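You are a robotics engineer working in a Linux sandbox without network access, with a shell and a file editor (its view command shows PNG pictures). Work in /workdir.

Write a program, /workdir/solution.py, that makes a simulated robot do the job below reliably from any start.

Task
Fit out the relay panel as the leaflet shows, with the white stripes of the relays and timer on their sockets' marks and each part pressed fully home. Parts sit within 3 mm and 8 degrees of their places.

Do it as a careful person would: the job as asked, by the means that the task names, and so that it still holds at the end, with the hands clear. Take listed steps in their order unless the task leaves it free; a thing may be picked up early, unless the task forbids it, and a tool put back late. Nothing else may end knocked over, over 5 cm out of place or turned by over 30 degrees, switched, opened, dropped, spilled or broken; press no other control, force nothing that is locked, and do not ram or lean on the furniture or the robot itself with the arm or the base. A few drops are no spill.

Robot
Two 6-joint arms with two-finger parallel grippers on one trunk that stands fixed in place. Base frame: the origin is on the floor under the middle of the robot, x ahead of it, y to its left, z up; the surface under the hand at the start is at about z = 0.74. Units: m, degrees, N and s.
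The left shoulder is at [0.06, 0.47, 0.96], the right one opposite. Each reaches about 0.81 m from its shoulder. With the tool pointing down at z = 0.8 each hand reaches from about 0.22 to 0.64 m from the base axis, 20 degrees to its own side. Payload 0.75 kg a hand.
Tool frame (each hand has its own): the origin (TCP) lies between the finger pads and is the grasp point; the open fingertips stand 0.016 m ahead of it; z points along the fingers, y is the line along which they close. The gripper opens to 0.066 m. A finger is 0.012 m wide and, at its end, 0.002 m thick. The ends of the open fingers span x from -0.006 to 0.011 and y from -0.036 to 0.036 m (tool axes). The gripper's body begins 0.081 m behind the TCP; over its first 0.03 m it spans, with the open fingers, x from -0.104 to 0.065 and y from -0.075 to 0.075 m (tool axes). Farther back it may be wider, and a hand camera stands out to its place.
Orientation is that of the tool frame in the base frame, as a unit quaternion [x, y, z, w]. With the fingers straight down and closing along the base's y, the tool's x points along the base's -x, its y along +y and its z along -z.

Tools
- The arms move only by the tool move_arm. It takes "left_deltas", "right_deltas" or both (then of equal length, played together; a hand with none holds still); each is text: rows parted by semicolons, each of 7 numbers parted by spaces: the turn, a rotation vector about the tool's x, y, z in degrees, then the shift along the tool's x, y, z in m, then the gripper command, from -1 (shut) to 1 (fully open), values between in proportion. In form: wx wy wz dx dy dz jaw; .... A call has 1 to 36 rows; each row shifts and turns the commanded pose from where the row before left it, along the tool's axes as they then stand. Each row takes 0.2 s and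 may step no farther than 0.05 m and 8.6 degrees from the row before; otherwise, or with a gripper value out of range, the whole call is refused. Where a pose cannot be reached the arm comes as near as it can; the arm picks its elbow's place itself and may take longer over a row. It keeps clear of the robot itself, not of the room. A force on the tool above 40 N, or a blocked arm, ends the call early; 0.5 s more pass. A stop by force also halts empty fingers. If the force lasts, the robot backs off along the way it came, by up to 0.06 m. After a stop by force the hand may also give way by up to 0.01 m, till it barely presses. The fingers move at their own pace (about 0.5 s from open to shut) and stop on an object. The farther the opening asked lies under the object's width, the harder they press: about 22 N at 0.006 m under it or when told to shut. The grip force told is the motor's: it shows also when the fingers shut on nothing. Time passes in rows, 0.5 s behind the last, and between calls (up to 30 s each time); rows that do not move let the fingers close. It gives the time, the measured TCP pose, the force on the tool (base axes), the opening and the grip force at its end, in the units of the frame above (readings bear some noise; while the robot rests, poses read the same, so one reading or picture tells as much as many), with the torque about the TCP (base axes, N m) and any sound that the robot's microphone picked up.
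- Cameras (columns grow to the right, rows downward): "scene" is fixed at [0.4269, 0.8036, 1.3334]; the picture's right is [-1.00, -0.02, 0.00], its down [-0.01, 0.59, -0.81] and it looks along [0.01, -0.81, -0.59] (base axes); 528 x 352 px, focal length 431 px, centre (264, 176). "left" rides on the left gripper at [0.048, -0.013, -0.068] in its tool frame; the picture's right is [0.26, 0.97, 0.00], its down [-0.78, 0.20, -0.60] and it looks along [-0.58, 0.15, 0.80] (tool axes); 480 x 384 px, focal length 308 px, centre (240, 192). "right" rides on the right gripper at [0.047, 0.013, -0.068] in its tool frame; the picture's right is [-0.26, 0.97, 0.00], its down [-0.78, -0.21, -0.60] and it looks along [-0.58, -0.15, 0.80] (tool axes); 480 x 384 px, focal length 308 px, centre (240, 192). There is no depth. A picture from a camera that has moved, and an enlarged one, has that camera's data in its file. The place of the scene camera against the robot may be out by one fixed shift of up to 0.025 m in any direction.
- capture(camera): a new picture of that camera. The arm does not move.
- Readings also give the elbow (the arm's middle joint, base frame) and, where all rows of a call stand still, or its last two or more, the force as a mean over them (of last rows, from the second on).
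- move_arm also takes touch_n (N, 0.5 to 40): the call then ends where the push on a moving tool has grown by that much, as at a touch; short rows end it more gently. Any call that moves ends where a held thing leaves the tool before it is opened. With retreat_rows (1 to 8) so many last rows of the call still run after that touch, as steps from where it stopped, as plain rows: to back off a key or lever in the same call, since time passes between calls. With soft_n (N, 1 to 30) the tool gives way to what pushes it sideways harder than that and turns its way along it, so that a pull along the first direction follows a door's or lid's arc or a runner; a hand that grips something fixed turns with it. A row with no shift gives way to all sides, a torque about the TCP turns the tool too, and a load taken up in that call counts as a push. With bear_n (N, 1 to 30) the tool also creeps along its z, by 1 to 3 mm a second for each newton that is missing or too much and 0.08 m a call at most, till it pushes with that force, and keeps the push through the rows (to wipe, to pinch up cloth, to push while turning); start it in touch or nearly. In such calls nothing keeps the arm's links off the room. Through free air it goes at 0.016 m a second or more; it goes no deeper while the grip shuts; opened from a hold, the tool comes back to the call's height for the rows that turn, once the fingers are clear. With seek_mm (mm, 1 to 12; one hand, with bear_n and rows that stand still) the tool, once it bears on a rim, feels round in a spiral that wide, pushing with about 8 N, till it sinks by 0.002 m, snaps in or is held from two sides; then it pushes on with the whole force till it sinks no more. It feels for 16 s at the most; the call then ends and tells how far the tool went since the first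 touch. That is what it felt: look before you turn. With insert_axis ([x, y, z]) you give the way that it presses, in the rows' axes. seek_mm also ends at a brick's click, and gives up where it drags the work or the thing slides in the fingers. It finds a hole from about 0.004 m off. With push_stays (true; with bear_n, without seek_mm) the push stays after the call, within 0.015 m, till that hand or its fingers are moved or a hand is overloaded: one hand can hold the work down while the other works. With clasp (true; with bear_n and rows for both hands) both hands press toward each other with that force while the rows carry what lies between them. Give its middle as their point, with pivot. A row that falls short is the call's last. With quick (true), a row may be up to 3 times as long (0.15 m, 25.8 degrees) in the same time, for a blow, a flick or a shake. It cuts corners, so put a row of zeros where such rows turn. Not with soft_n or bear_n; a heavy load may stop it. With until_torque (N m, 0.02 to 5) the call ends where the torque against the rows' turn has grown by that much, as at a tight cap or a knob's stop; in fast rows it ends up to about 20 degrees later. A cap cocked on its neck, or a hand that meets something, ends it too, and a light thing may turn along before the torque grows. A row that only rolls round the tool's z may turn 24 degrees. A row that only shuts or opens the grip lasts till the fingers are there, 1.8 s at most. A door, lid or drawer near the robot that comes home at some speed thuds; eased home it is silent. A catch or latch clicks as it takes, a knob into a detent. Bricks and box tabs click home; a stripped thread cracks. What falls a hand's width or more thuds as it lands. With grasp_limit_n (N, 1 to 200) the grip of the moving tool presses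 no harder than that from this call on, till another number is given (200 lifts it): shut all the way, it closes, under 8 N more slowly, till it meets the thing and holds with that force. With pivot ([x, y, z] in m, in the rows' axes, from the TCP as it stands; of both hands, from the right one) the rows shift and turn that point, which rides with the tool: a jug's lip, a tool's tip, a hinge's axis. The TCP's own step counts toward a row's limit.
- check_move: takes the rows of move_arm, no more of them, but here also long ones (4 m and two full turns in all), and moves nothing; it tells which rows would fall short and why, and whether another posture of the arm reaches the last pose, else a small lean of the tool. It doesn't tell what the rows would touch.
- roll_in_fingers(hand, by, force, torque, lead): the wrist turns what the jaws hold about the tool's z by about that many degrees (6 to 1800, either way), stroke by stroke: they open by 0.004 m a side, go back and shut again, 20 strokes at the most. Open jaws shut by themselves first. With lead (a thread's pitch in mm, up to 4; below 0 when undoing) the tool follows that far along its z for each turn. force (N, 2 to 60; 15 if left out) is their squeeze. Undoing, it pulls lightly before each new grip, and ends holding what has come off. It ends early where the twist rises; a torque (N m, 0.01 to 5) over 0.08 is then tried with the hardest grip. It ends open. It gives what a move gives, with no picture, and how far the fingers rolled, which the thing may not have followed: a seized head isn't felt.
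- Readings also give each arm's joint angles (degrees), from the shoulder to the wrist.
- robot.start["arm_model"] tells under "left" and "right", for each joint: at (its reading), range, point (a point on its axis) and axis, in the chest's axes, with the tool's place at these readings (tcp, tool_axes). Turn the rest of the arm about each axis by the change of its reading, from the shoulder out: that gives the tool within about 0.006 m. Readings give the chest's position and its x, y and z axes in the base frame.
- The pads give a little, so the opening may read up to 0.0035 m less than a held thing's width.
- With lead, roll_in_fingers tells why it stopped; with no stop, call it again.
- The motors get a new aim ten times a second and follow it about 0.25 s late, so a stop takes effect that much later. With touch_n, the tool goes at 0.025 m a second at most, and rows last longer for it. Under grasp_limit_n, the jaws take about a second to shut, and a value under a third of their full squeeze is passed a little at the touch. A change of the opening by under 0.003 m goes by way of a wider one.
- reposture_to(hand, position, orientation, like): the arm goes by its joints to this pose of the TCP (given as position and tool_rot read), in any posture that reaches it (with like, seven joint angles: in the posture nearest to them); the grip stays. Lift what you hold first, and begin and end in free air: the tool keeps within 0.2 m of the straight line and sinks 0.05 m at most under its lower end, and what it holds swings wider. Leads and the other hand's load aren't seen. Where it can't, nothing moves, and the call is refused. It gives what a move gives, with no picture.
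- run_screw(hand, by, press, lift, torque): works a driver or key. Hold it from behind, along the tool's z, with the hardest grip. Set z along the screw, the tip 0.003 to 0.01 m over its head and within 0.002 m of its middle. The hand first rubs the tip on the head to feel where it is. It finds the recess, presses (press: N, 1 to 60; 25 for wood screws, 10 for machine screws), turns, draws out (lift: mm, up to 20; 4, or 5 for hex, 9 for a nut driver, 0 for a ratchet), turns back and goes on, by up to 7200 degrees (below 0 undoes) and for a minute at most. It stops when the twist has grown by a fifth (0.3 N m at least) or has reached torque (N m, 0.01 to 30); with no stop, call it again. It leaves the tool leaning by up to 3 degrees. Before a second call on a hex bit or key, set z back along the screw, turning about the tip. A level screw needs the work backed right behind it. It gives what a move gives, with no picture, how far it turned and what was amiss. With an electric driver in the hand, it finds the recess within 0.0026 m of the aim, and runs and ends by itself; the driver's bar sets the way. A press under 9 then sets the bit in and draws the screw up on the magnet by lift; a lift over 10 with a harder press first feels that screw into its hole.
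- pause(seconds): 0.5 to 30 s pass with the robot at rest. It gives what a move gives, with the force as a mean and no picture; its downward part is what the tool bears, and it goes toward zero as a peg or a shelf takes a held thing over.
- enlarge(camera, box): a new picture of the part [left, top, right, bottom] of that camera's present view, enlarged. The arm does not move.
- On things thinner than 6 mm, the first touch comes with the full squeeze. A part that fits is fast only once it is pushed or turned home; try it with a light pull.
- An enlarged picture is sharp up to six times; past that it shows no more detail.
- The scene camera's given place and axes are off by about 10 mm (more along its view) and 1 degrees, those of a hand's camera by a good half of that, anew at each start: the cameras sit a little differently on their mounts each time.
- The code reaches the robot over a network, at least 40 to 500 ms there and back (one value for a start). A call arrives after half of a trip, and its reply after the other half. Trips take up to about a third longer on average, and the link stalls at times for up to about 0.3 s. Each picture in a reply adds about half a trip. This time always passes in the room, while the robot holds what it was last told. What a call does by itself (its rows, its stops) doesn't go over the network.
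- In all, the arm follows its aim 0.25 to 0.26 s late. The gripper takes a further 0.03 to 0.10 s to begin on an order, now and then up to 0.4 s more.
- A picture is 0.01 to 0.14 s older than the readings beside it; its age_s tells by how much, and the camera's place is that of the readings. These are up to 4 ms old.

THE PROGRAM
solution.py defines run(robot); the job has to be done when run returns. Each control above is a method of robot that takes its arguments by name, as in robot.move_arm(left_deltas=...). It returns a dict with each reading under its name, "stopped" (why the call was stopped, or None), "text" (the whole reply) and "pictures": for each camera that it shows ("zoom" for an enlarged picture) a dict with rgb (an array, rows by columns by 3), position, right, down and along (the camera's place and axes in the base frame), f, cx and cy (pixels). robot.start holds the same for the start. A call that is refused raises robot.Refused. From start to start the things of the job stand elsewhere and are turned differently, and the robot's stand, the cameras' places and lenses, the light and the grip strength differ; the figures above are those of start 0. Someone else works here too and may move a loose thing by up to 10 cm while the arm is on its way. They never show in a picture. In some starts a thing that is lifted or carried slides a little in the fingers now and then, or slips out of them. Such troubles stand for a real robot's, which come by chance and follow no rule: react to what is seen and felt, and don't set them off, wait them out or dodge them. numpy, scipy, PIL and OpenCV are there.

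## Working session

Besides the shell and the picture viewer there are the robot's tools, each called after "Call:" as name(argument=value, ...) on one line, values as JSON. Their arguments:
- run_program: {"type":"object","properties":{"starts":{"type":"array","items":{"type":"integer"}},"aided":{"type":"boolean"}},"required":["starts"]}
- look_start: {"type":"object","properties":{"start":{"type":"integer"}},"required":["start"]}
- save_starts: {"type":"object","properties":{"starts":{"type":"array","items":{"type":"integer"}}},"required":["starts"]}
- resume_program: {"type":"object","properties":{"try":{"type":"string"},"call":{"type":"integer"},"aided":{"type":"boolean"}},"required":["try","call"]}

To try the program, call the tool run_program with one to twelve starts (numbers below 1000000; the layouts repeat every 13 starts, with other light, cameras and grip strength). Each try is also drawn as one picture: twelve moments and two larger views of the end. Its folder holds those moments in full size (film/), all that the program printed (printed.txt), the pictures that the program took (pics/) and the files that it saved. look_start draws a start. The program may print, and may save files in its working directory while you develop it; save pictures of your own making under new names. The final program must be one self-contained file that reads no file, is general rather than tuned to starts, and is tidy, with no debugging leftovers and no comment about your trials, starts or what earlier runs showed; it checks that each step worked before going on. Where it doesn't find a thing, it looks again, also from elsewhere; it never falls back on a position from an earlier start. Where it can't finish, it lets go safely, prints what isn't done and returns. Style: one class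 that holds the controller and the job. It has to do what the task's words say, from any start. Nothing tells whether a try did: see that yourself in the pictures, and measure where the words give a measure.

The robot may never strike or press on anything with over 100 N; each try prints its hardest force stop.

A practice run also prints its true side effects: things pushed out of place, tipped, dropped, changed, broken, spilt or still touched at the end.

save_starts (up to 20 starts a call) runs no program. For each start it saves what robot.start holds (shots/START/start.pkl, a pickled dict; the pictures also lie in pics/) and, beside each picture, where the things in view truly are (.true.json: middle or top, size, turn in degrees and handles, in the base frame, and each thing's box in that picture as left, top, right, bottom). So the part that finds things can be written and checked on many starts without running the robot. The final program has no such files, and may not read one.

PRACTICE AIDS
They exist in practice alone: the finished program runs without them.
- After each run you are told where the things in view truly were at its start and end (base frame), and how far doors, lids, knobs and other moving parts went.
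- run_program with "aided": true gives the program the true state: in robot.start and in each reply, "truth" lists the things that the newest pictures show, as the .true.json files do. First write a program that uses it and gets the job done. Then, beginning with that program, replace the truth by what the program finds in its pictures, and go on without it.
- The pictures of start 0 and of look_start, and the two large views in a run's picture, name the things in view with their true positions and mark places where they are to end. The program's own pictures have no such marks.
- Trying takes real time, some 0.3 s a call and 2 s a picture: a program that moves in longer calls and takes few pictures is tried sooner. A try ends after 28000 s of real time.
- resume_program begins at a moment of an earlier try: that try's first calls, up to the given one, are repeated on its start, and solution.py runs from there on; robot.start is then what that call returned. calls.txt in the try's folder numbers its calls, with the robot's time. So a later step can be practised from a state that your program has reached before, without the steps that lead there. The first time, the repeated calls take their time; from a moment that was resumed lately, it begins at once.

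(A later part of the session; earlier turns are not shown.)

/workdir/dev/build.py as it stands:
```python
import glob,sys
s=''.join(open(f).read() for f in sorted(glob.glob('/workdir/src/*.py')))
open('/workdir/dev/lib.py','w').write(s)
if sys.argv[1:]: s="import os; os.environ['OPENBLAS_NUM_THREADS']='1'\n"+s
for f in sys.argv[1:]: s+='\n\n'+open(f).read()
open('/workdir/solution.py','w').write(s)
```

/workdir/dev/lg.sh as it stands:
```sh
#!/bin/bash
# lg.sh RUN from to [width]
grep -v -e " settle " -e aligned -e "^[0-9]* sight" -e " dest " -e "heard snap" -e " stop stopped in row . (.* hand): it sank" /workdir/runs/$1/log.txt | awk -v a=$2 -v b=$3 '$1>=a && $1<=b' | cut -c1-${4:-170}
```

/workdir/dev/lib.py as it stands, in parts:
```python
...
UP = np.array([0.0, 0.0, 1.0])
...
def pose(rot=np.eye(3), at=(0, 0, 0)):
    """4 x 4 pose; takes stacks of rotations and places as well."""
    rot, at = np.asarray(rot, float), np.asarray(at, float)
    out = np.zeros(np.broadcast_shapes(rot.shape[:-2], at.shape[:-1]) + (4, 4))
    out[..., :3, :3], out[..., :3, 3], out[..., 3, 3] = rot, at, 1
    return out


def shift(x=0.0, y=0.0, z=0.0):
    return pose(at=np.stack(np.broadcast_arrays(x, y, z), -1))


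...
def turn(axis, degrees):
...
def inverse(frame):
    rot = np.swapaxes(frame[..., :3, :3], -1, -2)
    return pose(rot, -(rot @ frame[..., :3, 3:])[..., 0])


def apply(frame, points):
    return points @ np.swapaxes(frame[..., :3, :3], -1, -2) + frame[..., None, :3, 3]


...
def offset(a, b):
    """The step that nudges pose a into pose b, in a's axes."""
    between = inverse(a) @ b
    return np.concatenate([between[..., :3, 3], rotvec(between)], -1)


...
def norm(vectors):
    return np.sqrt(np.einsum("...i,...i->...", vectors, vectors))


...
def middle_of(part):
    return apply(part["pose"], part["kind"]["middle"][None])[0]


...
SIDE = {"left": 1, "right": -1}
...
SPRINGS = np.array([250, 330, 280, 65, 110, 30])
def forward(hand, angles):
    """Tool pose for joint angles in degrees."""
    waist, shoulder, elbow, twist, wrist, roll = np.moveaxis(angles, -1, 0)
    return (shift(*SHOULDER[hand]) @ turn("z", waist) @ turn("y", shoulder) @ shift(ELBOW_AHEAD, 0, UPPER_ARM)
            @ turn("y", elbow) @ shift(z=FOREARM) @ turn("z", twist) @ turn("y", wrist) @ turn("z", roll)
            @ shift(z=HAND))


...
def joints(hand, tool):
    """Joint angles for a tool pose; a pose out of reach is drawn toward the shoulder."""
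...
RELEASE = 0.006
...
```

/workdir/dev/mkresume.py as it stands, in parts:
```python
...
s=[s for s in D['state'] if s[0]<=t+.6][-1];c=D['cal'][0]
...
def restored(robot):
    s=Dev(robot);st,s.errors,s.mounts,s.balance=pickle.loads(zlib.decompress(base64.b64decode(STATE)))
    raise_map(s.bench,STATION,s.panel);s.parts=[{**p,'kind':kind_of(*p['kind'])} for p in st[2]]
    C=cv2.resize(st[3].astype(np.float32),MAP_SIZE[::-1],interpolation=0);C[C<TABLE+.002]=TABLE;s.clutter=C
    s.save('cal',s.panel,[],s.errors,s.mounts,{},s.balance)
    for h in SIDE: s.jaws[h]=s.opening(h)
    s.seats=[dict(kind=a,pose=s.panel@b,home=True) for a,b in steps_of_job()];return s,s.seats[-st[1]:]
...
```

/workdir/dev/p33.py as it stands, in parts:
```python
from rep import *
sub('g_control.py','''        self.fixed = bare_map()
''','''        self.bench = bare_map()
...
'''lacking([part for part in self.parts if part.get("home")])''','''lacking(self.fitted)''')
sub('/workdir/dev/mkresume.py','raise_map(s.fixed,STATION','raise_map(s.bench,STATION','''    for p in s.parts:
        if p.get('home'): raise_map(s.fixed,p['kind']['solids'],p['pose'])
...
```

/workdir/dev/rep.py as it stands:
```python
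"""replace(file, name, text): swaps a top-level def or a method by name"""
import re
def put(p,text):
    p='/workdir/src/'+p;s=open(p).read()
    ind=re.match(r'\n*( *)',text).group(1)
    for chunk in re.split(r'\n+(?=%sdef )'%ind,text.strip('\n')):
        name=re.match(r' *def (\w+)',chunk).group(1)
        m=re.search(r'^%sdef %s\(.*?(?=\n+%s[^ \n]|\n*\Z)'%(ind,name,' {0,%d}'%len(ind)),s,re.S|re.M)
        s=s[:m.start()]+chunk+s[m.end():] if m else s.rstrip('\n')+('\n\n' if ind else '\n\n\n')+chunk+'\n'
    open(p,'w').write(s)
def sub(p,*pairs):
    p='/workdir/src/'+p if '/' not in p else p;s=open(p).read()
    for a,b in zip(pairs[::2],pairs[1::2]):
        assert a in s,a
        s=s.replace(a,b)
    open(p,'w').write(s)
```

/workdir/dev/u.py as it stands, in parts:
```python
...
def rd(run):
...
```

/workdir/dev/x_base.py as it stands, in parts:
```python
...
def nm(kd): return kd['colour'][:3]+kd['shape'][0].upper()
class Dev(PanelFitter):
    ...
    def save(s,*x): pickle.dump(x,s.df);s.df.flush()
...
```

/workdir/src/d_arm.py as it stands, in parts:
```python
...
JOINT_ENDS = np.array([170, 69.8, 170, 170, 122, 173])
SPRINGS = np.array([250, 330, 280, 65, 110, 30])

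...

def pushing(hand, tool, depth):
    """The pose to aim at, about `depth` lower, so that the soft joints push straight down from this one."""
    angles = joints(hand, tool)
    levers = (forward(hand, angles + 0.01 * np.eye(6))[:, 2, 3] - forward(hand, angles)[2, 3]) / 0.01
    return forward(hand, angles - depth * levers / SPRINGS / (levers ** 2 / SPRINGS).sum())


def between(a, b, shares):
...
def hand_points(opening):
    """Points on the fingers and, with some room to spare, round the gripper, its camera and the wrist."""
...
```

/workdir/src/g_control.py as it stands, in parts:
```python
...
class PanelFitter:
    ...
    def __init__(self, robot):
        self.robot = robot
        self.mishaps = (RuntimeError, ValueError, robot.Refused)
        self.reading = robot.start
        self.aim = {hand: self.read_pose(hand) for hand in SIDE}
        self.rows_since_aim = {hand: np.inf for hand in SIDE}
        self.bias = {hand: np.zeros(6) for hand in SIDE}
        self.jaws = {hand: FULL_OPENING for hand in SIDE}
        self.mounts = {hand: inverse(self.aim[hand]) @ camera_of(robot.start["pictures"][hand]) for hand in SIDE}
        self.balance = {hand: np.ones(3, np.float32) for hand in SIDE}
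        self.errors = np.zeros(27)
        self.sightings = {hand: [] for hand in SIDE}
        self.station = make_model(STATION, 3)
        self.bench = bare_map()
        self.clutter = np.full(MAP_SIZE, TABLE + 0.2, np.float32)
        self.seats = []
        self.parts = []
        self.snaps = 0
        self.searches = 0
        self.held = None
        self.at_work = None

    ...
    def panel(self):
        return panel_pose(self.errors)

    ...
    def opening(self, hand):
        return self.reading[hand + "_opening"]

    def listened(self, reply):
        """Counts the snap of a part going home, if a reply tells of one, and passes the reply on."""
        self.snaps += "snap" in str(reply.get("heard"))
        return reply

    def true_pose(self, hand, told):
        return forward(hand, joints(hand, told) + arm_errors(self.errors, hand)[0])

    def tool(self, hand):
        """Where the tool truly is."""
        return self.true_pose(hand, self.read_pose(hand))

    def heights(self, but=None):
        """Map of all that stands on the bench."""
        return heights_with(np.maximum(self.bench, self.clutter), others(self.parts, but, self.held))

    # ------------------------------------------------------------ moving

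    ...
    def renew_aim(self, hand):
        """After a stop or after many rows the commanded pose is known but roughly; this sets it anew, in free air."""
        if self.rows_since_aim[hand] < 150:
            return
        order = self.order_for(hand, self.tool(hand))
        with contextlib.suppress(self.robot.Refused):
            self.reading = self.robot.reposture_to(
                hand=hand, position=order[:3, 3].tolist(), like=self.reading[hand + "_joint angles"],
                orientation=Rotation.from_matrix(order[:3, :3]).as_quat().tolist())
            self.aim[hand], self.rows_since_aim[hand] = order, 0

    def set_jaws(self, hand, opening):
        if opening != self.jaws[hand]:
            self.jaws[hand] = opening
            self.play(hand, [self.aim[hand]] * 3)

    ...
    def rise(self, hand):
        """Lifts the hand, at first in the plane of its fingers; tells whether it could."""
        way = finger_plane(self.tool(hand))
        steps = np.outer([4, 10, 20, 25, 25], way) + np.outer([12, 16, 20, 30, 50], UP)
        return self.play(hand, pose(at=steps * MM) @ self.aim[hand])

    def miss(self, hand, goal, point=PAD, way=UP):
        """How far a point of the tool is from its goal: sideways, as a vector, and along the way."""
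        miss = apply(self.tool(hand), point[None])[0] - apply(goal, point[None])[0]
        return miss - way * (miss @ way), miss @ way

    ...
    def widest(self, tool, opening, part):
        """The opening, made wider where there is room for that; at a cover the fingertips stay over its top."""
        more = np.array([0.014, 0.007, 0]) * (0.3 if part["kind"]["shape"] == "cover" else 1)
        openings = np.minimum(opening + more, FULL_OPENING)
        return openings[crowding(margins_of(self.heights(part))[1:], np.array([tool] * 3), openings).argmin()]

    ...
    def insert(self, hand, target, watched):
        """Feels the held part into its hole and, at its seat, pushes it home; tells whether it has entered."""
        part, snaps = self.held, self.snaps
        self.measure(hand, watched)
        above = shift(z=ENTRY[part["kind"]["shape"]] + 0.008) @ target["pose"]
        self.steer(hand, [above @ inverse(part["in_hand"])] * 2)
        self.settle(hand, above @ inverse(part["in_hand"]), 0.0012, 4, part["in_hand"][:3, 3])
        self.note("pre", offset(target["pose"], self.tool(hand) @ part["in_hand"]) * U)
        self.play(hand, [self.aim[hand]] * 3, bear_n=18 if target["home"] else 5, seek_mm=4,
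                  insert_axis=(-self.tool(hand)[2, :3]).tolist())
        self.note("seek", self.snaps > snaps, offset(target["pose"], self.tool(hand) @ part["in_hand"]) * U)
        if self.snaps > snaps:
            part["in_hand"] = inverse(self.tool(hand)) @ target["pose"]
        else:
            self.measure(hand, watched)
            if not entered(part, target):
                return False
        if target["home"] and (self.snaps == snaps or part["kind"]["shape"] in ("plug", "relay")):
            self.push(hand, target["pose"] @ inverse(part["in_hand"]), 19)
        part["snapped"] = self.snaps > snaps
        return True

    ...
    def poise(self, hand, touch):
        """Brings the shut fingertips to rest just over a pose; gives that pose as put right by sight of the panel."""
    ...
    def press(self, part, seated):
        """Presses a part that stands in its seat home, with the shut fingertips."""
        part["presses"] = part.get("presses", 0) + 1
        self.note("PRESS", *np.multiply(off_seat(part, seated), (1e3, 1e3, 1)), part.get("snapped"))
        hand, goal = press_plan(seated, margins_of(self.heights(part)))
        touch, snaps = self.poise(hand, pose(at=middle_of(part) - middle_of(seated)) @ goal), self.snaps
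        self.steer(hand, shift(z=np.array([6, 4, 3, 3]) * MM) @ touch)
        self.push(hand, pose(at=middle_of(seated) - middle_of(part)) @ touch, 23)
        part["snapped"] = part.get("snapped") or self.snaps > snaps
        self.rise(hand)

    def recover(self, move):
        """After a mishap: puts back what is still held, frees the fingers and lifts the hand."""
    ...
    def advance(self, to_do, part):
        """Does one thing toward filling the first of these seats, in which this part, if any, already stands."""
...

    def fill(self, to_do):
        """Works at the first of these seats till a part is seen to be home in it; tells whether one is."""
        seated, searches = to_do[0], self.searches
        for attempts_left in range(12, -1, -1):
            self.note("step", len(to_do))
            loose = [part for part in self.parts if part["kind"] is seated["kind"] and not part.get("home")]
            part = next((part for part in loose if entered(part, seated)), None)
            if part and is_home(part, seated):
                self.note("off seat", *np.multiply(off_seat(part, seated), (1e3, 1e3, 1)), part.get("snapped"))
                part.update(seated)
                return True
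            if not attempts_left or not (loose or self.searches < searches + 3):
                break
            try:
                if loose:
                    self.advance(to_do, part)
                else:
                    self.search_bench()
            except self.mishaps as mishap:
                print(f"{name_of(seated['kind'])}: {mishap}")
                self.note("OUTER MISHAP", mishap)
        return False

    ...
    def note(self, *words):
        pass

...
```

```bash
cd /workdir; dev/lg.sh 032_start92 0 9999
```

```text
772 PRESS 0.00 0.00 0.00 True
790 push 4.00 [-0.2 0.2] 2.33 [-0.2, 0.8, 6.9] False
791 push 9.00 [-0.1 0.2] 2.14 [1.8, -1.8, 9.2] False
792 push 14.00 [-0.1 0.2] 2.14 [-2.2, 1.5, 8.2] False
793 push 19.00 [-0.2 0.3] 2.24 [0.2, -0.5, 13.3] False
794 push 24.00 [-0.2 0.3] 2.06 [-1.2, 1.1, 13.8] False
795 push 29.00 [-0.2 0.3] 2.16 [2.3, -1.5, 16.4] False
796 push 34.00 [-0.3 0.3] 2.15 [3.5, -3.5, 18.8] False
797 push 39.00 [-0.3 0.3] 2.15 [4.3, -3.2, 21.7] False
798 push 44.00 [-0.3 0.3] 2.04 [2.1, -2.5, 26.2] False
801 pressed greC [491.2 23.6 774.7] SNAP
801 PRESS 0.00 0.00 0.00 True
808 push 4.00 [ 0.2 -0.5] 2.74 [-2.6, 1.8, 3.0] False
809 push 9.00 [-0.7 0.4] 2.14 [3.4, -1.9, 11.1] False
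810 push 14.00 [-0.9 0.5] 1.84 [-1.4, -0.5, 8.8] False
812 push 19.00 [-0.9 0.5] 1.94 [-2.2, 1.9, 12.1] False
812 push 24.00 [-0.8 0.4] 1.84 [2.2, -2.2, 17.9] False
814 push 29.00 [-0.8 0.4] 1.83 [-3.0, 1.4, 18.3] False
814 push 34.00 [-0.8 0.4] 1.84 [2.1, -1.6, 25.6] False
817 pressed greC [491.3 63.6 774.7] silent
817 PRESS 0.00 0.00 0.00 True
834 push 4.00 [-0.5 -1.4] 2.17 [-3.1, -4.5, 3.0] False
834 push 9.00 [-0.3 -1.5] 1.74 [-3.0, -5.0, 6.2] False
836 push 14.00 [-0. -1.9] 1.05 [-4.7, -6.1, 11.3] False
836 push 19.00 [-0. -1.9] 0.90 [-3.8, -4.0, 14.3] False
838 push 24.00 [ 0.1 -1.9] 0.77 [-6.0, -6.8, 17.9] False
839 push 29.00 [ 0.1 -2. ] 0.61 [-1.3, -2.9, 20.6] False
840 push 34.00 [ 0.2 -1.9] 0.62 [-4.4, -6.8, 22.9] False
841 push 39.00 [ 0.3 -1.9] 0.51 [-5.8, -7.6, 24.8] False
843 pressed redF [491.1 -16.4 769. ] silent
843 END cpu 1 real 57 home 5
```

```bash
cd /workdir
cat > solution.py <<'E'
def run(robot):
    def show(t,r): print(t,r['time'],r['left_position'],r['left_wrist_force'],r['left_ft_torque'],r['left_opening'],r['stopped'])
    show('start',robot.pause(seconds=0.5))
    for k in range(3):
        show('soft',robot.move_arm(left_deltas='; '.join(['0 0 0 0 0 0 -1']*4),soft_n=1))
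    show('open',robot.move_arm(left_deltas='; '.join(['0 0 0 0 0 0 0.57']*3)))
    r=robot.move_arm(left_deltas='; '.join(['0 0 0 0 0 0 0.57']*3));show('rest',r)
    from scipy.spatial.transform import Rotation
    up=Rotation.from_quat(r['left_tool_rot']).as_matrix()[2]
    for k in range(7):
        r=robot.move_arm(left_deltas='0 0 0 %f %f %f 0.57'%tuple(up*.012));show('up',r)
E
```

```text
(no output)
```

Call:
resume_program(try="030_start91", call=702, aided=true)

```text
start 91: the program ran to its end; ended at 1534 s after 13 calls; force stops 1, the hardest at 40 N; side effects: none; picture: runs/033_start91/film.png
truly, at the start (base frame, m): blue topped relay middle [0.428, 0.023, 0.772], turned 10.0 degrees; orange relay middle [0.369, 0.105, 0.772], turned 87.0 degrees; blue topped relay middle [0.312, 0.234, 0.772], turned 125.0 degrees; grey timer middle [0.49, 0.203, 0.766], turned 158.0 degrees; green fuse middle [0.485, -0.093, 0.747], turned -71.0 degrees; green fuse middle [0.72, -0.181, 0.747], turned -171.0 degrees; red fuse middle [0.615, -0.135, 0.747], turned 81.0 degrees; clear fuse cover middle [0.542, -0.196, 0.758], turned 25.0 degrees; clear fuse cover middle [0.573, -0.296, 0.758], turned -160.0 degrees; clear fuse cover middle [0.278, -0.045, 0.758], turned -16.0 degrees; red link plug middle [0.292, 0.152, 0.759], turned 100.0 degrees; yellow link plug middle [0.412, -0.033, 0.759], turned 93.0 degrees; blue link plug middle [0.614, 0.399, 0.759], turned -160.0 degrees; black link plug middle [0.674, 0.131, 0.759], turned -94.0 degrees; new blue coil middle [0.485, -0.36, 0.753], turned -82.0 degrees
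truly, at the end (base frame, m): blue topped relay middle [0.428, 0.023, 0.772], turned 10.0 degrees; orange relay middle [0.369, 0.241, 0.756], turned 90.0 degrees; blue topped relay middle [0.312, 0.234, 0.772], turned 125.0 degrees; grey timer middle [0.347, 0.025, 0.756], turned 89.0 degrees; green fuse middle [0.489, 0.162, 0.77], turned 90.0 degrees; green fuse middle [0.489, 0.122, 0.77], turned -90.0 degrees; red fuse middle [0.489, 0.082, 0.77], turned -90.0 degrees; clear fuse cover middle [0.488, 0.082, 0.776], turned -90.0 degrees; clear fuse cover middle [0.488, 0.122, 0.776], turned -90.0 degrees; clear fuse cover middle [0.488, 0.162, 0.776], turned 90.0 degrees; red link plug middle [0.512, 0.024, 0.771], turned -90.0 degrees; yellow link plug middle [0.512, -0.036, 0.771], turned 90.0 degrees; blue link plug middle [0.468, 0.024, 0.771], turned -90.0 degrees; black link plug middle [0.609, 0.235, 0.762], turned -180.0 degrees; leaflet middle [0.838, 0.109, 0.873], turned -95.0 degrees; blue work shirt middle [0.517, 0.623, 0.784], its own corners (two of the hem, then the upper outer ends) [[0.423, 0.615, 0.744], [0.527, 0.642, 0.742], [0.436, 0.494, 0.752], [0.448, 0.682, 0.741]], the middle of its top edge [0.627, 0.591, 0.744], 12% lying open
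start 1520.5 [0.6067, 0.2379, 0.7855] [9.0, -6.4, 3.7] [-0.15, -0.25, 0.09] 0.0299 None
soft 1521.8 [0.6067, 0.238, 0.7855] [8.2, -7.9, 4.0] [-0.17, -0.25, 0.1] 0.0299 None
soft 1523.3 [0.6067, 0.238, 0.7855] [9.4, -6.5, 4.7] [-0.17, -0.28, 0.06] 0.0299 None
soft 1524.7 [0.6067, 0.238, 0.7855] [8.5, -7.3, 3.6] [-0.14, -0.22, 0.02] 0.0299 None
open 1526.1 [0.6072, 0.2553, 0.7776] [0.0, -0.3, 1.3] [0.0, -0.13, 0.12] 0.0518 None
rest 1527.3 [0.6069, 0.2553, 0.7772] [0.6, 0.3, 1.5] [0.01, -0.02, 0.05] 0.0518 None
up 1528.3 [0.6054, 0.2556, 0.7762] [12.7, -1.9, -2.8] [0.02, -0.19, 0.01] 0.0526 None
up 1529.3 [0.6043, 0.2552, 0.7767] [25.5, -7.5, -13.2] [-0.13, 0.0, -0.16] 0.0544 None
up 1530.4 [0.6041, 0.255, 0.7824] [-2.8, -0.5, 1.4] [0.04, 0.09, -0.09] 0.0661 stopped in row 1 (left hand): the force on the tool passed its limit at 40 N (the readings are from after the stop); the commanded pose is now the measured one
up 1531.2 [0.6033, 0.255, 0.7814] [8.0, -1.4, -2.9] [-0.03, -0.11, 0.1] 0.052 None
up 1532.0 [0.6028, 0.2552, 0.7915] [8.8, -1.7, -3.9] [0.0, -0.08, 0.1] 0.052 None
up 1532.9 [0.6027, 0.2552, 0.801] [5.6, -1.5, -3.5] [-0.01, -0.11, 0.08] 0.052 None
up 1533.7 [0.6027, 0.2551, 0.8136] [6.9, -1.7, -3.0] [-0.03, -0.11, 0.11] 0.052 None
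```

```bash
cd /workdir; cat runs/033_start91/printed.txt
```

```text
start 1520.5 [0.6067, 0.2379, 0.7855] [9.0, -6.4, 3.7] [-0.15, -0.25, 0.09] 0.0299 None
soft 1521.8 [0.6067, 0.238, 0.7855] [8.2, -7.9, 4.0] [-0.17, -0.25, 0.1] 0.0299 None
soft 1523.3 [0.6067, 0.238, 0.7855] [9.4, -6.5, 4.7] [-0.17, -0.28, 0.06] 0.0299 None
soft 1524.7 [0.6067, 0.238, 0.7855] [8.5, -7.3, 3.6] [-0.14, -0.22, 0.02] 0.0299 None
open 1526.1 [0.6072, 0.2553, 0.7776] [0.0, -0.3, 1.3] [0.0, -0.13, 0.12] 0.0518 None
rest 1527.3 [0.6069, 0.2553, 0.7772] [0.6, 0.3, 1.5] [0.01, -0.02, 0.05] 0.0518 None
up 1528.3 [0.6054, 0.2556, 0.7762] [12.7, -1.9, -2.8] [0.02, -0.19, 0.01] 0.0526 None
up 1529.3 [0.6043, 0.2552, 0.7767] [25.5, -7.5, -13.2] [-0.13, 0.0, -0.16] 0.0544 None
up 1530.4 [0.6041, 0.255, 0.7824] [-2.8, -0.5, 1.4] [0.04, 0.09, -0.09] 0.0661 stopped in row 1 (left hand): the force on the tool passed its limit at 40 N (the readings are from after the stop); the commanded pose is now the measured one
up 1531.2 [0.6033, 0.255, 0.7814] [8.0, -1.4, -2.9] [-0.03, -0.11, 0.1] 0.052 None
up 1532.0 [0.6028, 0.2552, 0.7915] [8.8, -1.7, -3.9] [0.0, -0.08, 0.1] 0.052 None
up 1532.9 [0.6027, 0.2552, 0.801] [5.6, -1.5, -3.5] [-0.01, -0.11, 0.08] 0.052 None
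up 1533.7 [0.6027, 0.2551, 0.8136] [6.9, -1.7, -3.0] [-0.03, -0.11, 0.11] 0.052 None
```

```bash
cd /workdir/dev && cat > t_rel2.py <<'E'
from u import *
def spring(h,T,F,M=np.zeros(3)):
    q=joints(h,T);T=forward(h,q);J=offset(T,forward(h,q+.01*np.eye(6)))/np.radians(.01)
    W=np.r_[np.dot(F,T[:3,:3]),np.dot(M,T[:3,:3])];return -np.degrees(J@W/SPRINGS)
X=[];Y=[];Z=[]
for r in sorted(glob.glob('/workdir/runs/02[78]_*')+glob.glob('/workdir/runs/030_*')):
    r=r.split('/')[-1];D=rd(r);L=[l.split() for l in open(f'/workdir/runs/{r}/log.txt')]
    for h in SIDE:
        M=[m for m in D['move'] if m[0]==h]
        for a,b in zip(M,M[1:]):
            if not(b[6]>a[6]+.004 and b[3][2,3]<.83): continue
            ev=[l for l in L if float(l[0])<=b[5] and l[1] in('====','seek','set','shut','inspect','in')]
            if ev and ev[-1][1] in('seek','set'):
                x=spring(h,a[2],a[4]);y=joints(h,b[2])-joints(h,a[2]);X.append(x);Y.append(y);d=(b[2]-a[2])[:3,3]*1e3
                p=(forward(h,joints(h,a[2])+x)-a[2])[:3,3]*1e3;Z.append((norm(p),norm(d)))
                if norm(d)>9: print(r[4:],int(b[5]),a[4],'pred',p.round(),'got',d.round(),x.round(1),y.round(1))
                if r=='030_start91' and abs(b[5]-1521.7)<1: print('   with torque',spring(h,a[2],[8.8,-7,4],[-.16,-.25,.07]))
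Z=np.array(Z)
for lo,hi in((0,5),(5,10),(10,15),(15,20),(20,30),(30,99)):
    k=(Z[:,0]>lo)&(Z[:,0]<=hi);print(lo,hi,k.sum(),np.percentile(Z[k,1],[50,90,100]))
E
python3 t_rel2.py
```

```text
start66 1483 [-11.2, -14.1, 9.8] pred [-5.  7. -9.] got [ -2.  -1. -10.] [ 0.4  0.7 -0.   0.3 -1.5 -0. ] [ 0.   0.7  0.3  0.2 -0.2  1.4]
start68 1314 [-7.6, 6.1, 11.1] pred [ -3.  -1. -10.] got [-6. -6. -9.] [-0.2  0.9  0.1 -0.2 -0.5 -0. ] [-0.7  0.8  0.1 -0.2 -0.2  0.1]
start69 1718 [-0.3, -0.1, 15.9] pred [ -4.   8. -18.] got [-0.  2. -9.] [ 0.   1.5  0.9  0.2 -0.  -0. ] [ 0.1  0.9  0.   0.1 -0.1  0.1]
start71 1066 [3.7, 1.5, 8.3] pred [ -9.  -1. -13.] got [-5. -3. -7.] [-0.3  0.8  0.7 -0.3 -0.7 -0. ] [-0.3  0.6  0.4  1.2 -0.3 -2.1]
start71 1416 [-3.7, -2.0, 5.8] pred [ 1.  6. -5.] got [ 5. 10. -2.] [ 0.4  0.5  0.2  0.5 -0.2 -0. ] [1.2 0.2 0.  0.1 0.1 1.7]
start71 1567 [-12.7, -0.1, 7.2] pred [10.  3. -1.] got [ 7.  8. -1.] [ 0.5  0.1 -0.7  0.4 -1.5 -0. ] [ 1.1  0.3 -0.6  0.6 -0.4  0.1]
start72 1694 [2.8, 0.6, 6.8] pred [ -8.   2. -13.] got [-10.  -6.  -6.] [-0.3  0.8  0.5  0.8  0.1 -0. ] [-1.2  0.3  0.   1.  -0.1 -0.1]
start73 1294 [2.0, 0.2, 4.1] pred [ -5.  -1. -10.] got [-11.   7.  -3.] [ 0.2  0.5  0.4 -0.5  0.2 -0. ] [ 1.   0.1  0.  -0.5  0.4  0.1]
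start75 1345 [1.8, -4.7, 8.4] pred [ -3.   9. -12.] got [13. 14. -2.] [ 0.2  0.8  0.7  1.4  0.1 -0. ] [ 1.9 -0.1  0.2  0.8 -0.7 -0.1]
start76 1716 [5.5, -3.4, 3.0] pred [-6.  2. -9.] got [ 2. 12. -3.] [ 0.1  0.5  0.6  0.6  0.2 -0. ] [ 1.  -0.   0.5  0.8 -0.4 -0.3]
start77 1271 [5.8, -4.5, 7.7] pred [ -8.   8. -14.] got [-4.  6. -8.] [ 0.1  0.9  1.  -1.1  0.2 -0. ] [ 0.2  0.4  0.9  0.  -0.1 -0.7]
start77 522 [-6.6, -10.3, -7.5] pred [ 5. 12. 26.] got [ 3.  4. 10.] [ 0.2 -1.3 -1.2 -0.4 -1.5 -0. ] [-0.  -0.1 -1.5  0.   0.4 -0. ]
start84 1118 [-0.3, -2.5, 9.9] pred [ -7.   6. -14.] got [-3.  6. -8.] [ 0.3  0.9  0.7 -0.5 -0.5 -0. ] [ 0.6  0.6  0.6  0.9 -0.3 -0.9]
start84 1860 [6.8, 3.6, 5.4] pred [-7. -2. -5.] got [-6. -9. -2.] [-0.5  0.5  0.6  0.2  0.2 -0. ] [-1.5 -0.1  0.5  0.1 -0.5 -0.1]
start85 1127 [10.1, -4.6, 4.5] pred [-12.   4. -10.] got [-9. -3. -3.] [-0.5  0.7  0.9  0.7  1.  -0. ] [-1.   0.   0.5  0.4  0.1  0.4]
start88 1353 [2.0, -3.0, 4.9] pred [-3.  5. -7.] got [ 9. 11. -2.] [ 0.1  0.5  0.4  0.8  0.1 -0. ] [ 1.4  0.  -0.   0.7 -0.1 -0.4]
start90 1521 [4.1, 0.8, 10.0] pred [ -9.   2. -14.] got [-6.  1. -9.] [-0.3  1.   0.8 -0.9 -0.4 -0. ] [-0.3  0.7  0.2 -1.3 -0.1 -0.1]
start90 1682 [1.6, -2.8, 33.8] pred [-13.  22. -42.] got [ -8.  17. -35.] [ 0.   3.3  2.2 -0.2  0.6 -0. ] [ 0.2  2.9  1.7 -0.1 -0.2  0.3]
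start91 1521 [8.1, -7.1, 3.9] pred [ -7.   8. -13.] got [ -1.  18. -10.] [ 0.5  0.7  0.7  1.6  0.6 -0. ] [ 1.6  0.6  0.3  1.4  0.8 -0.4]
   with torque [ 0.39  0.74  0.84  1.71  0.73 -0.27]
start95 1561 [5.9, -1.1, 3.0] pred [-8. -0. -9.] got [-11.  -6.  -5.] [-0.4  0.5  0.5 -0.6  0.5 -0. ] [-1.  -0.1  0.8 -0.4  0.2 -0.1]
start95 1643 [3.0, -0.5, 5.9] pred [ -6.   1. -14.] got [-10.  -9.  -3.] [-0.2  0.7  0.6 -0.8  0.2 -0. ] [-1.1  0.   0.2 -0.7 -0.1 -0.6]
start95 1715 [0.5, -0.7, 15.8] pred [ -5.   9. -18.] got [-0.  3. -9.] [-0.   1.5  0.9  0.1  0.1 -0. ] [ 0.1  0.7  0.4  0.  -0.6  0.3]
0 5 234 [0.57 1.68 7.12]
5 10 159 [ 0.67  4.59 14.  ]
10 15 69 [ 0.81  8.37 13.39]
15 20 32 [ 2.9  10.93 20.22]
20 30 12 [ 3.67  9.27 11.5 ]
30 99 1 [39.95 39.95 39.95]
```

```bash
cd /workdir/dev && cat > t_k.py <<'E'
from u import *
X=[];Y=[]
for r in sorted(glob.glob('/workdir/runs/030_*')):
    D=rd(r.split('/')[-1])
    for h in SIDE:
        M=[m for m in D['move'] if m[0]==h];last=None
        for m in M:
            if len(m[1])>4 or m[3][2,3]>.84 or np.abs(m[1][0]-m[1][-1]).max()<1e-9: last=None;continue
            q=joints(h,m[2]);J=(forward(h,q+.01*np.eye(6))-forward(h,q))[:,:3,3]/np.radians(.01)
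            now=(J@m[4],np.radians(q-joints(h,m[1][-1])))
            if last is not None: X.append(now[1]-last[1]);Y.append(now[0]-last[0])
            last=now
X,Y=np.array(X),np.array(Y);print(len(X))
for j in range(5):
    k=np.abs(X[:,j])<.03;K=X[k,j]@Y[k,j]/(X[k,j]@X[k,j]);print(j,K,np.degrees(X[k,j].std()),np.degrees((Y[k,j]/K-X[k,j]).std()))
E
python3 t_k.py
```

```text
1565
0 73.60231160061107 0.08804260516412812 0.5499251084922705
1 158.4274752121435 0.26718506353961546 0.47634535803368927
2 201.98704968097277 0.37865576407012724 0.44841473875468996
3 40.32277016962491 0.316318487380463 0.3450581356666247
4 31.79661420684144 0.2783610459419961 1.5721172009727267
```

```bash
cd /workdir/dev && cat > p34.py <<'E'
from rep import *
sub('d_arm.py','SPRINGS = np.array([250, 330','SPRINGS = np.array([80, 330',
'''def pushing(hand, tool, depth):''','''def flexing(hand, angles, force):
    """By how many degrees a force on the tool bends each of the soft joints."""
    levers = (forward(hand, angles + 0.01 * np.eye(6)) - forward(hand, angles))[:, :3, 3] / np.radians(0.01)
    return np.degrees(levers @ force / SPRINGS)


def pushing(hand, tool, depth):''')
put('d_arm.py','''
def pushing(hand, tool, depth):
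    """The pose to aim at, about `depth` lower, so that the soft joints push straight down from this one."""
    angles = joints(hand, tool)
    bend = flexing(hand, angles, -0.1 * UP)
    return forward(hand, angles + bend * depth / (forward(hand, angles) - forward(hand, angles + bend))[2, 3])
''')
put('g_control.py','''
    def listened(self, reply):
        """Counts the snap of a part that goes home and the pop of one that comes loose, and passes the reply on."""
        heard = str(reply.get("heard"))
        self.latched += heard.count("snap") - heard.count("pop")
        if "pop" in heard:
            self.jolted = np.vstack([apply(self.tool(hand), hand_points(self.opening(hand))) for hand in SIDE])
        return reply

    def let_go(self, hand):
        """Opens the jaws and lifts the hand off the part."""
        self.relax(hand)
        part, tool = self.held, self.tool(hand)
        part["pose"], self.held = tool @ part["in_hand"], None
        self.set_jaws(hand, self.widest(tool, self.opening(hand) + 0.002 + RELEASE, part))
        self.rise(hand)
''')
sub('g_control.py','''        self.snaps = 0
''','''        self.latched = 0
        self.jolted = np.zeros((1, 3))
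''','self.snaps > snaps','self.latched > latched','self.snaps == snaps','self.latched <= latched','part, snaps = self.held, self.snaps','part, latched = self.held, self.latched',
'''        touch, snaps = self.poise(hand, pose(at=middle_of(part) - middle_of(seated)) @ goal), self.snaps''','''        touch, latched = self.poise(hand, pose(at=middle_of(part) - middle_of(seated)) @ goal), self.latched''',
'''    def miss(self, hand, goal''','''    def relax(self, hand):
        """Eases the command till the arm would hardly spring aside if what it touches let it go."""
        for _ in range(4):
            angles = joints(hand, self.aim[hand])
            eased = angles + 0.8 * flexing(hand, angles, self.reading[hand + "_wrist_force"])
            step = inverse(forward(hand, angles)) @ forward(hand, eased)
            self.note("  relax", self.reading[hand + "_wrist_force"], norm(step[:3, 3]) * 1e3)
            if norm(step[:3, 3]) < 0.005:
                return
            self.play(hand, [self.aim[hand] @ step] * 5)

    def miss(self, hand, goal''',
'''    def fill(self, to_do):''','''    def refasten(self):
        """If a fitted part was heard to come loose, presses one after the other, the nearest first, till one snaps."""
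        for part in sorted(self.fitted, key=lambda part: norm(self.jolted - middle_of(part)).min()):
            if self.latched >= len(self.fitted):
                return
            try:
                self.press(part, part)
            except self.mishaps:
                self.recover(None)
            self.at_work = None
        if self.latched < len(self.fitted):
            print("A part was not heard to latch, though all that can be reached were pressed again.")
            self.latched = len(self.fitted)

    def fill(self, to_do):''',
'''            try:
                if loose:
                    self.advance(to_do, part)''','''            try:
                self.refasten()
                if loose:
                    self.advance(to_do, part)''',
'''                part.update(seated)
                return True''','''                part.update(seated)
                self.refasten()
                return True''',
'''            self.reading = self.robot.reposture_to(
                hand=hand, position=order[:3, 3].tolist(), like=self.reading[hand + "_joint angles"],
                orientation=Rotation.from_matrix(order[:3, :3]).as_quat().tolist())''',
'''            self.reading = self.listened(self.robot.reposture_to(
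                hand=hand, position=order[:3, 3].tolist(), like=self.reading[hand + "_joint angles"],
                orientation=Rotation.from_matrix(order[:3, :3]).as_quat().tolist()))''')
sub('/workdir/dev/mkresume.py','''    s.save('cal',''','''    s.latched=sum(bool(p.get('home') or p.get('snapped')) for p in s.parts)
    s.save('cal',''')
E
python3 p34.py; grep -n "snaps" ../src/*.py; cat > x_rel.py <<'E'
def go_on(s,to_do):
    p=[p for p in s.parts if nm(p['kind'])=='blaP'][0];p['pose']=s.panel@shift(.08,.174,.017)@turn('z',90)
    s.held=p;p['in_hand']=inverse(s.tool('left'))@p['pose'];s.jaws['left']=0;s.at_work='left'
    play=s.play
    def pl(h,o,**k):
        r=play(h,o,**k);print(len(o),s.tool(h)[:3,3]*1e3,s.reading[h+'_wrist_force'],s.opening(h),s.reading['stopped']);return r
    s.play=pl;s.let_go('left')
E
python3 mkresume.py 030_start91 1472 x_rel.py
```

```text
../src/g_control.py:629:        """If a fitted part was heard to come loose, presses one after the other, the nearest first, till one snaps."""
state at 1472.4
680 1470.6 s move_arm

681 1472.4 s move_arm

682 1472.5 s enlarge
```

Call:
resume_program(try="030_start91", call=702, aided=true)

```text
start 91: the program ran to its end; ended at 1527 s after 7 calls; force stops 0; side effects: none; picture: runs/034_start91/film.png
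truly, at the start (base frame, m): blue topped relay middle [0.428, 0.023, 0.772], turned 10.0 degrees; orange relay middle [0.369, 0.105, 0.772], turned 87.0 degrees; blue topped relay middle [0.312, 0.234, 0.772], turned 125.0 degrees; grey timer middle [0.49, 0.203, 0.766], turned 158.0 degrees; green fuse middle [0.485, -0.093, 0.747], turned -71.0 degrees; green fuse middle [0.72, -0.181, 0.747], turned -171.0 degrees; red fuse middle [0.615, -0.135, 0.747], turned 81.0 degrees; clear fuse cover middle [0.542, -0.196, 0.758], turned 25.0 degrees; clear fuse cover middle [0.573, -0.296, 0.758], turned -160.0 degrees; clear fuse cover middle [0.278, -0.045, 0.758], turned -16.0 degrees; red link plug middle [0.292, 0.152, 0.759], turned 100.0 degrees; yellow link plug middle [0.412, -0.033, 0.759], turned 93.0 degrees; blue link plug middle [0.614, 0.399, 0.759], turned -160.0 degrees; black link plug middle [0.674, 0.131, 0.759], turned -94.0 degrees; new blue coil middle [0.485, -0.36, 0.753], turned -82.0 degrees
truly, at the end (base frame, m): blue topped relay middle [0.428, 0.023, 0.772], turned 10.0 degrees; orange relay middle [0.369, 0.241, 0.756], turned 90.0 degrees; blue topped relay middle [0.312, 0.234, 0.772], turned 125.0 degrees; grey timer middle [0.347, 0.025, 0.756], turned 89.0 degrees; green fuse middle [0.489, 0.162, 0.77], turned 90.0 degrees; green fuse middle [0.489, 0.122, 0.77], turned -90.0 degrees; red fuse middle [0.489, 0.082, 0.77], turned -90.0 degrees; clear fuse cover middle [0.488, 0.082, 0.776], turned -90.0 degrees; clear fuse cover middle [0.488, 0.122, 0.776], turned -90.0 degrees; clear fuse cover middle [0.488, 0.162, 0.776], turned 90.0 degrees; red link plug middle [0.512, 0.024, 0.771], turned -90.0 degrees; yellow link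 plug middle [0.512, -0.036, 0.771], turned 90.0 degrees; blue link plug middle [0.468, 0.024, 0.771], turned -90.0 degrees; black link plug middle [0.608, 0.235, 0.762], turned -179.0 degrees; leaflet middle [0.838, 0.109, 0.873], turned -95.0 degrees; blue work shirt middle [0.517, 0.623, 0.784], its own corners (two of the hem, then the upper outer ends) [[0.423, 0.615, 0.744], [0.527, 0.642, 0.742], [0.436, 0.494, 0.752], [0.448, 0.682, 0.741]], the middle of its top edge [0.627, 0.591, 0.744], 12% lying open
5 [613.4 234.7 783.9] [2.6, -3.5, 0.4] 0.0299 None
5 [613.6 234.6 784. ] [1.1, -0.7, 0.6] 0.0299 None
3 [610.4 229.6 783.5] [-6.2, 0.0, 0.4] 0.0518 None
5 [609.8 228.6 842.3] [0.5, 0.3, -3.8] 0.0518 None
```

```bash
cd /workdir && python3 dev/build.py dev/x_base.py && cd dev && python3 - <<'E'
from u import *
T=forward('left',np.array([-30,50,60,10,70,20.]))
for d in (.004,.04,.079): print((pushing('left',T,d)-T)[:3,3]*1e3)
E
```

```text
[-1.75  0.68 -3.99]
[-18.64   7.46 -39.  ]
[-39.2   16.1  -74.94]
```

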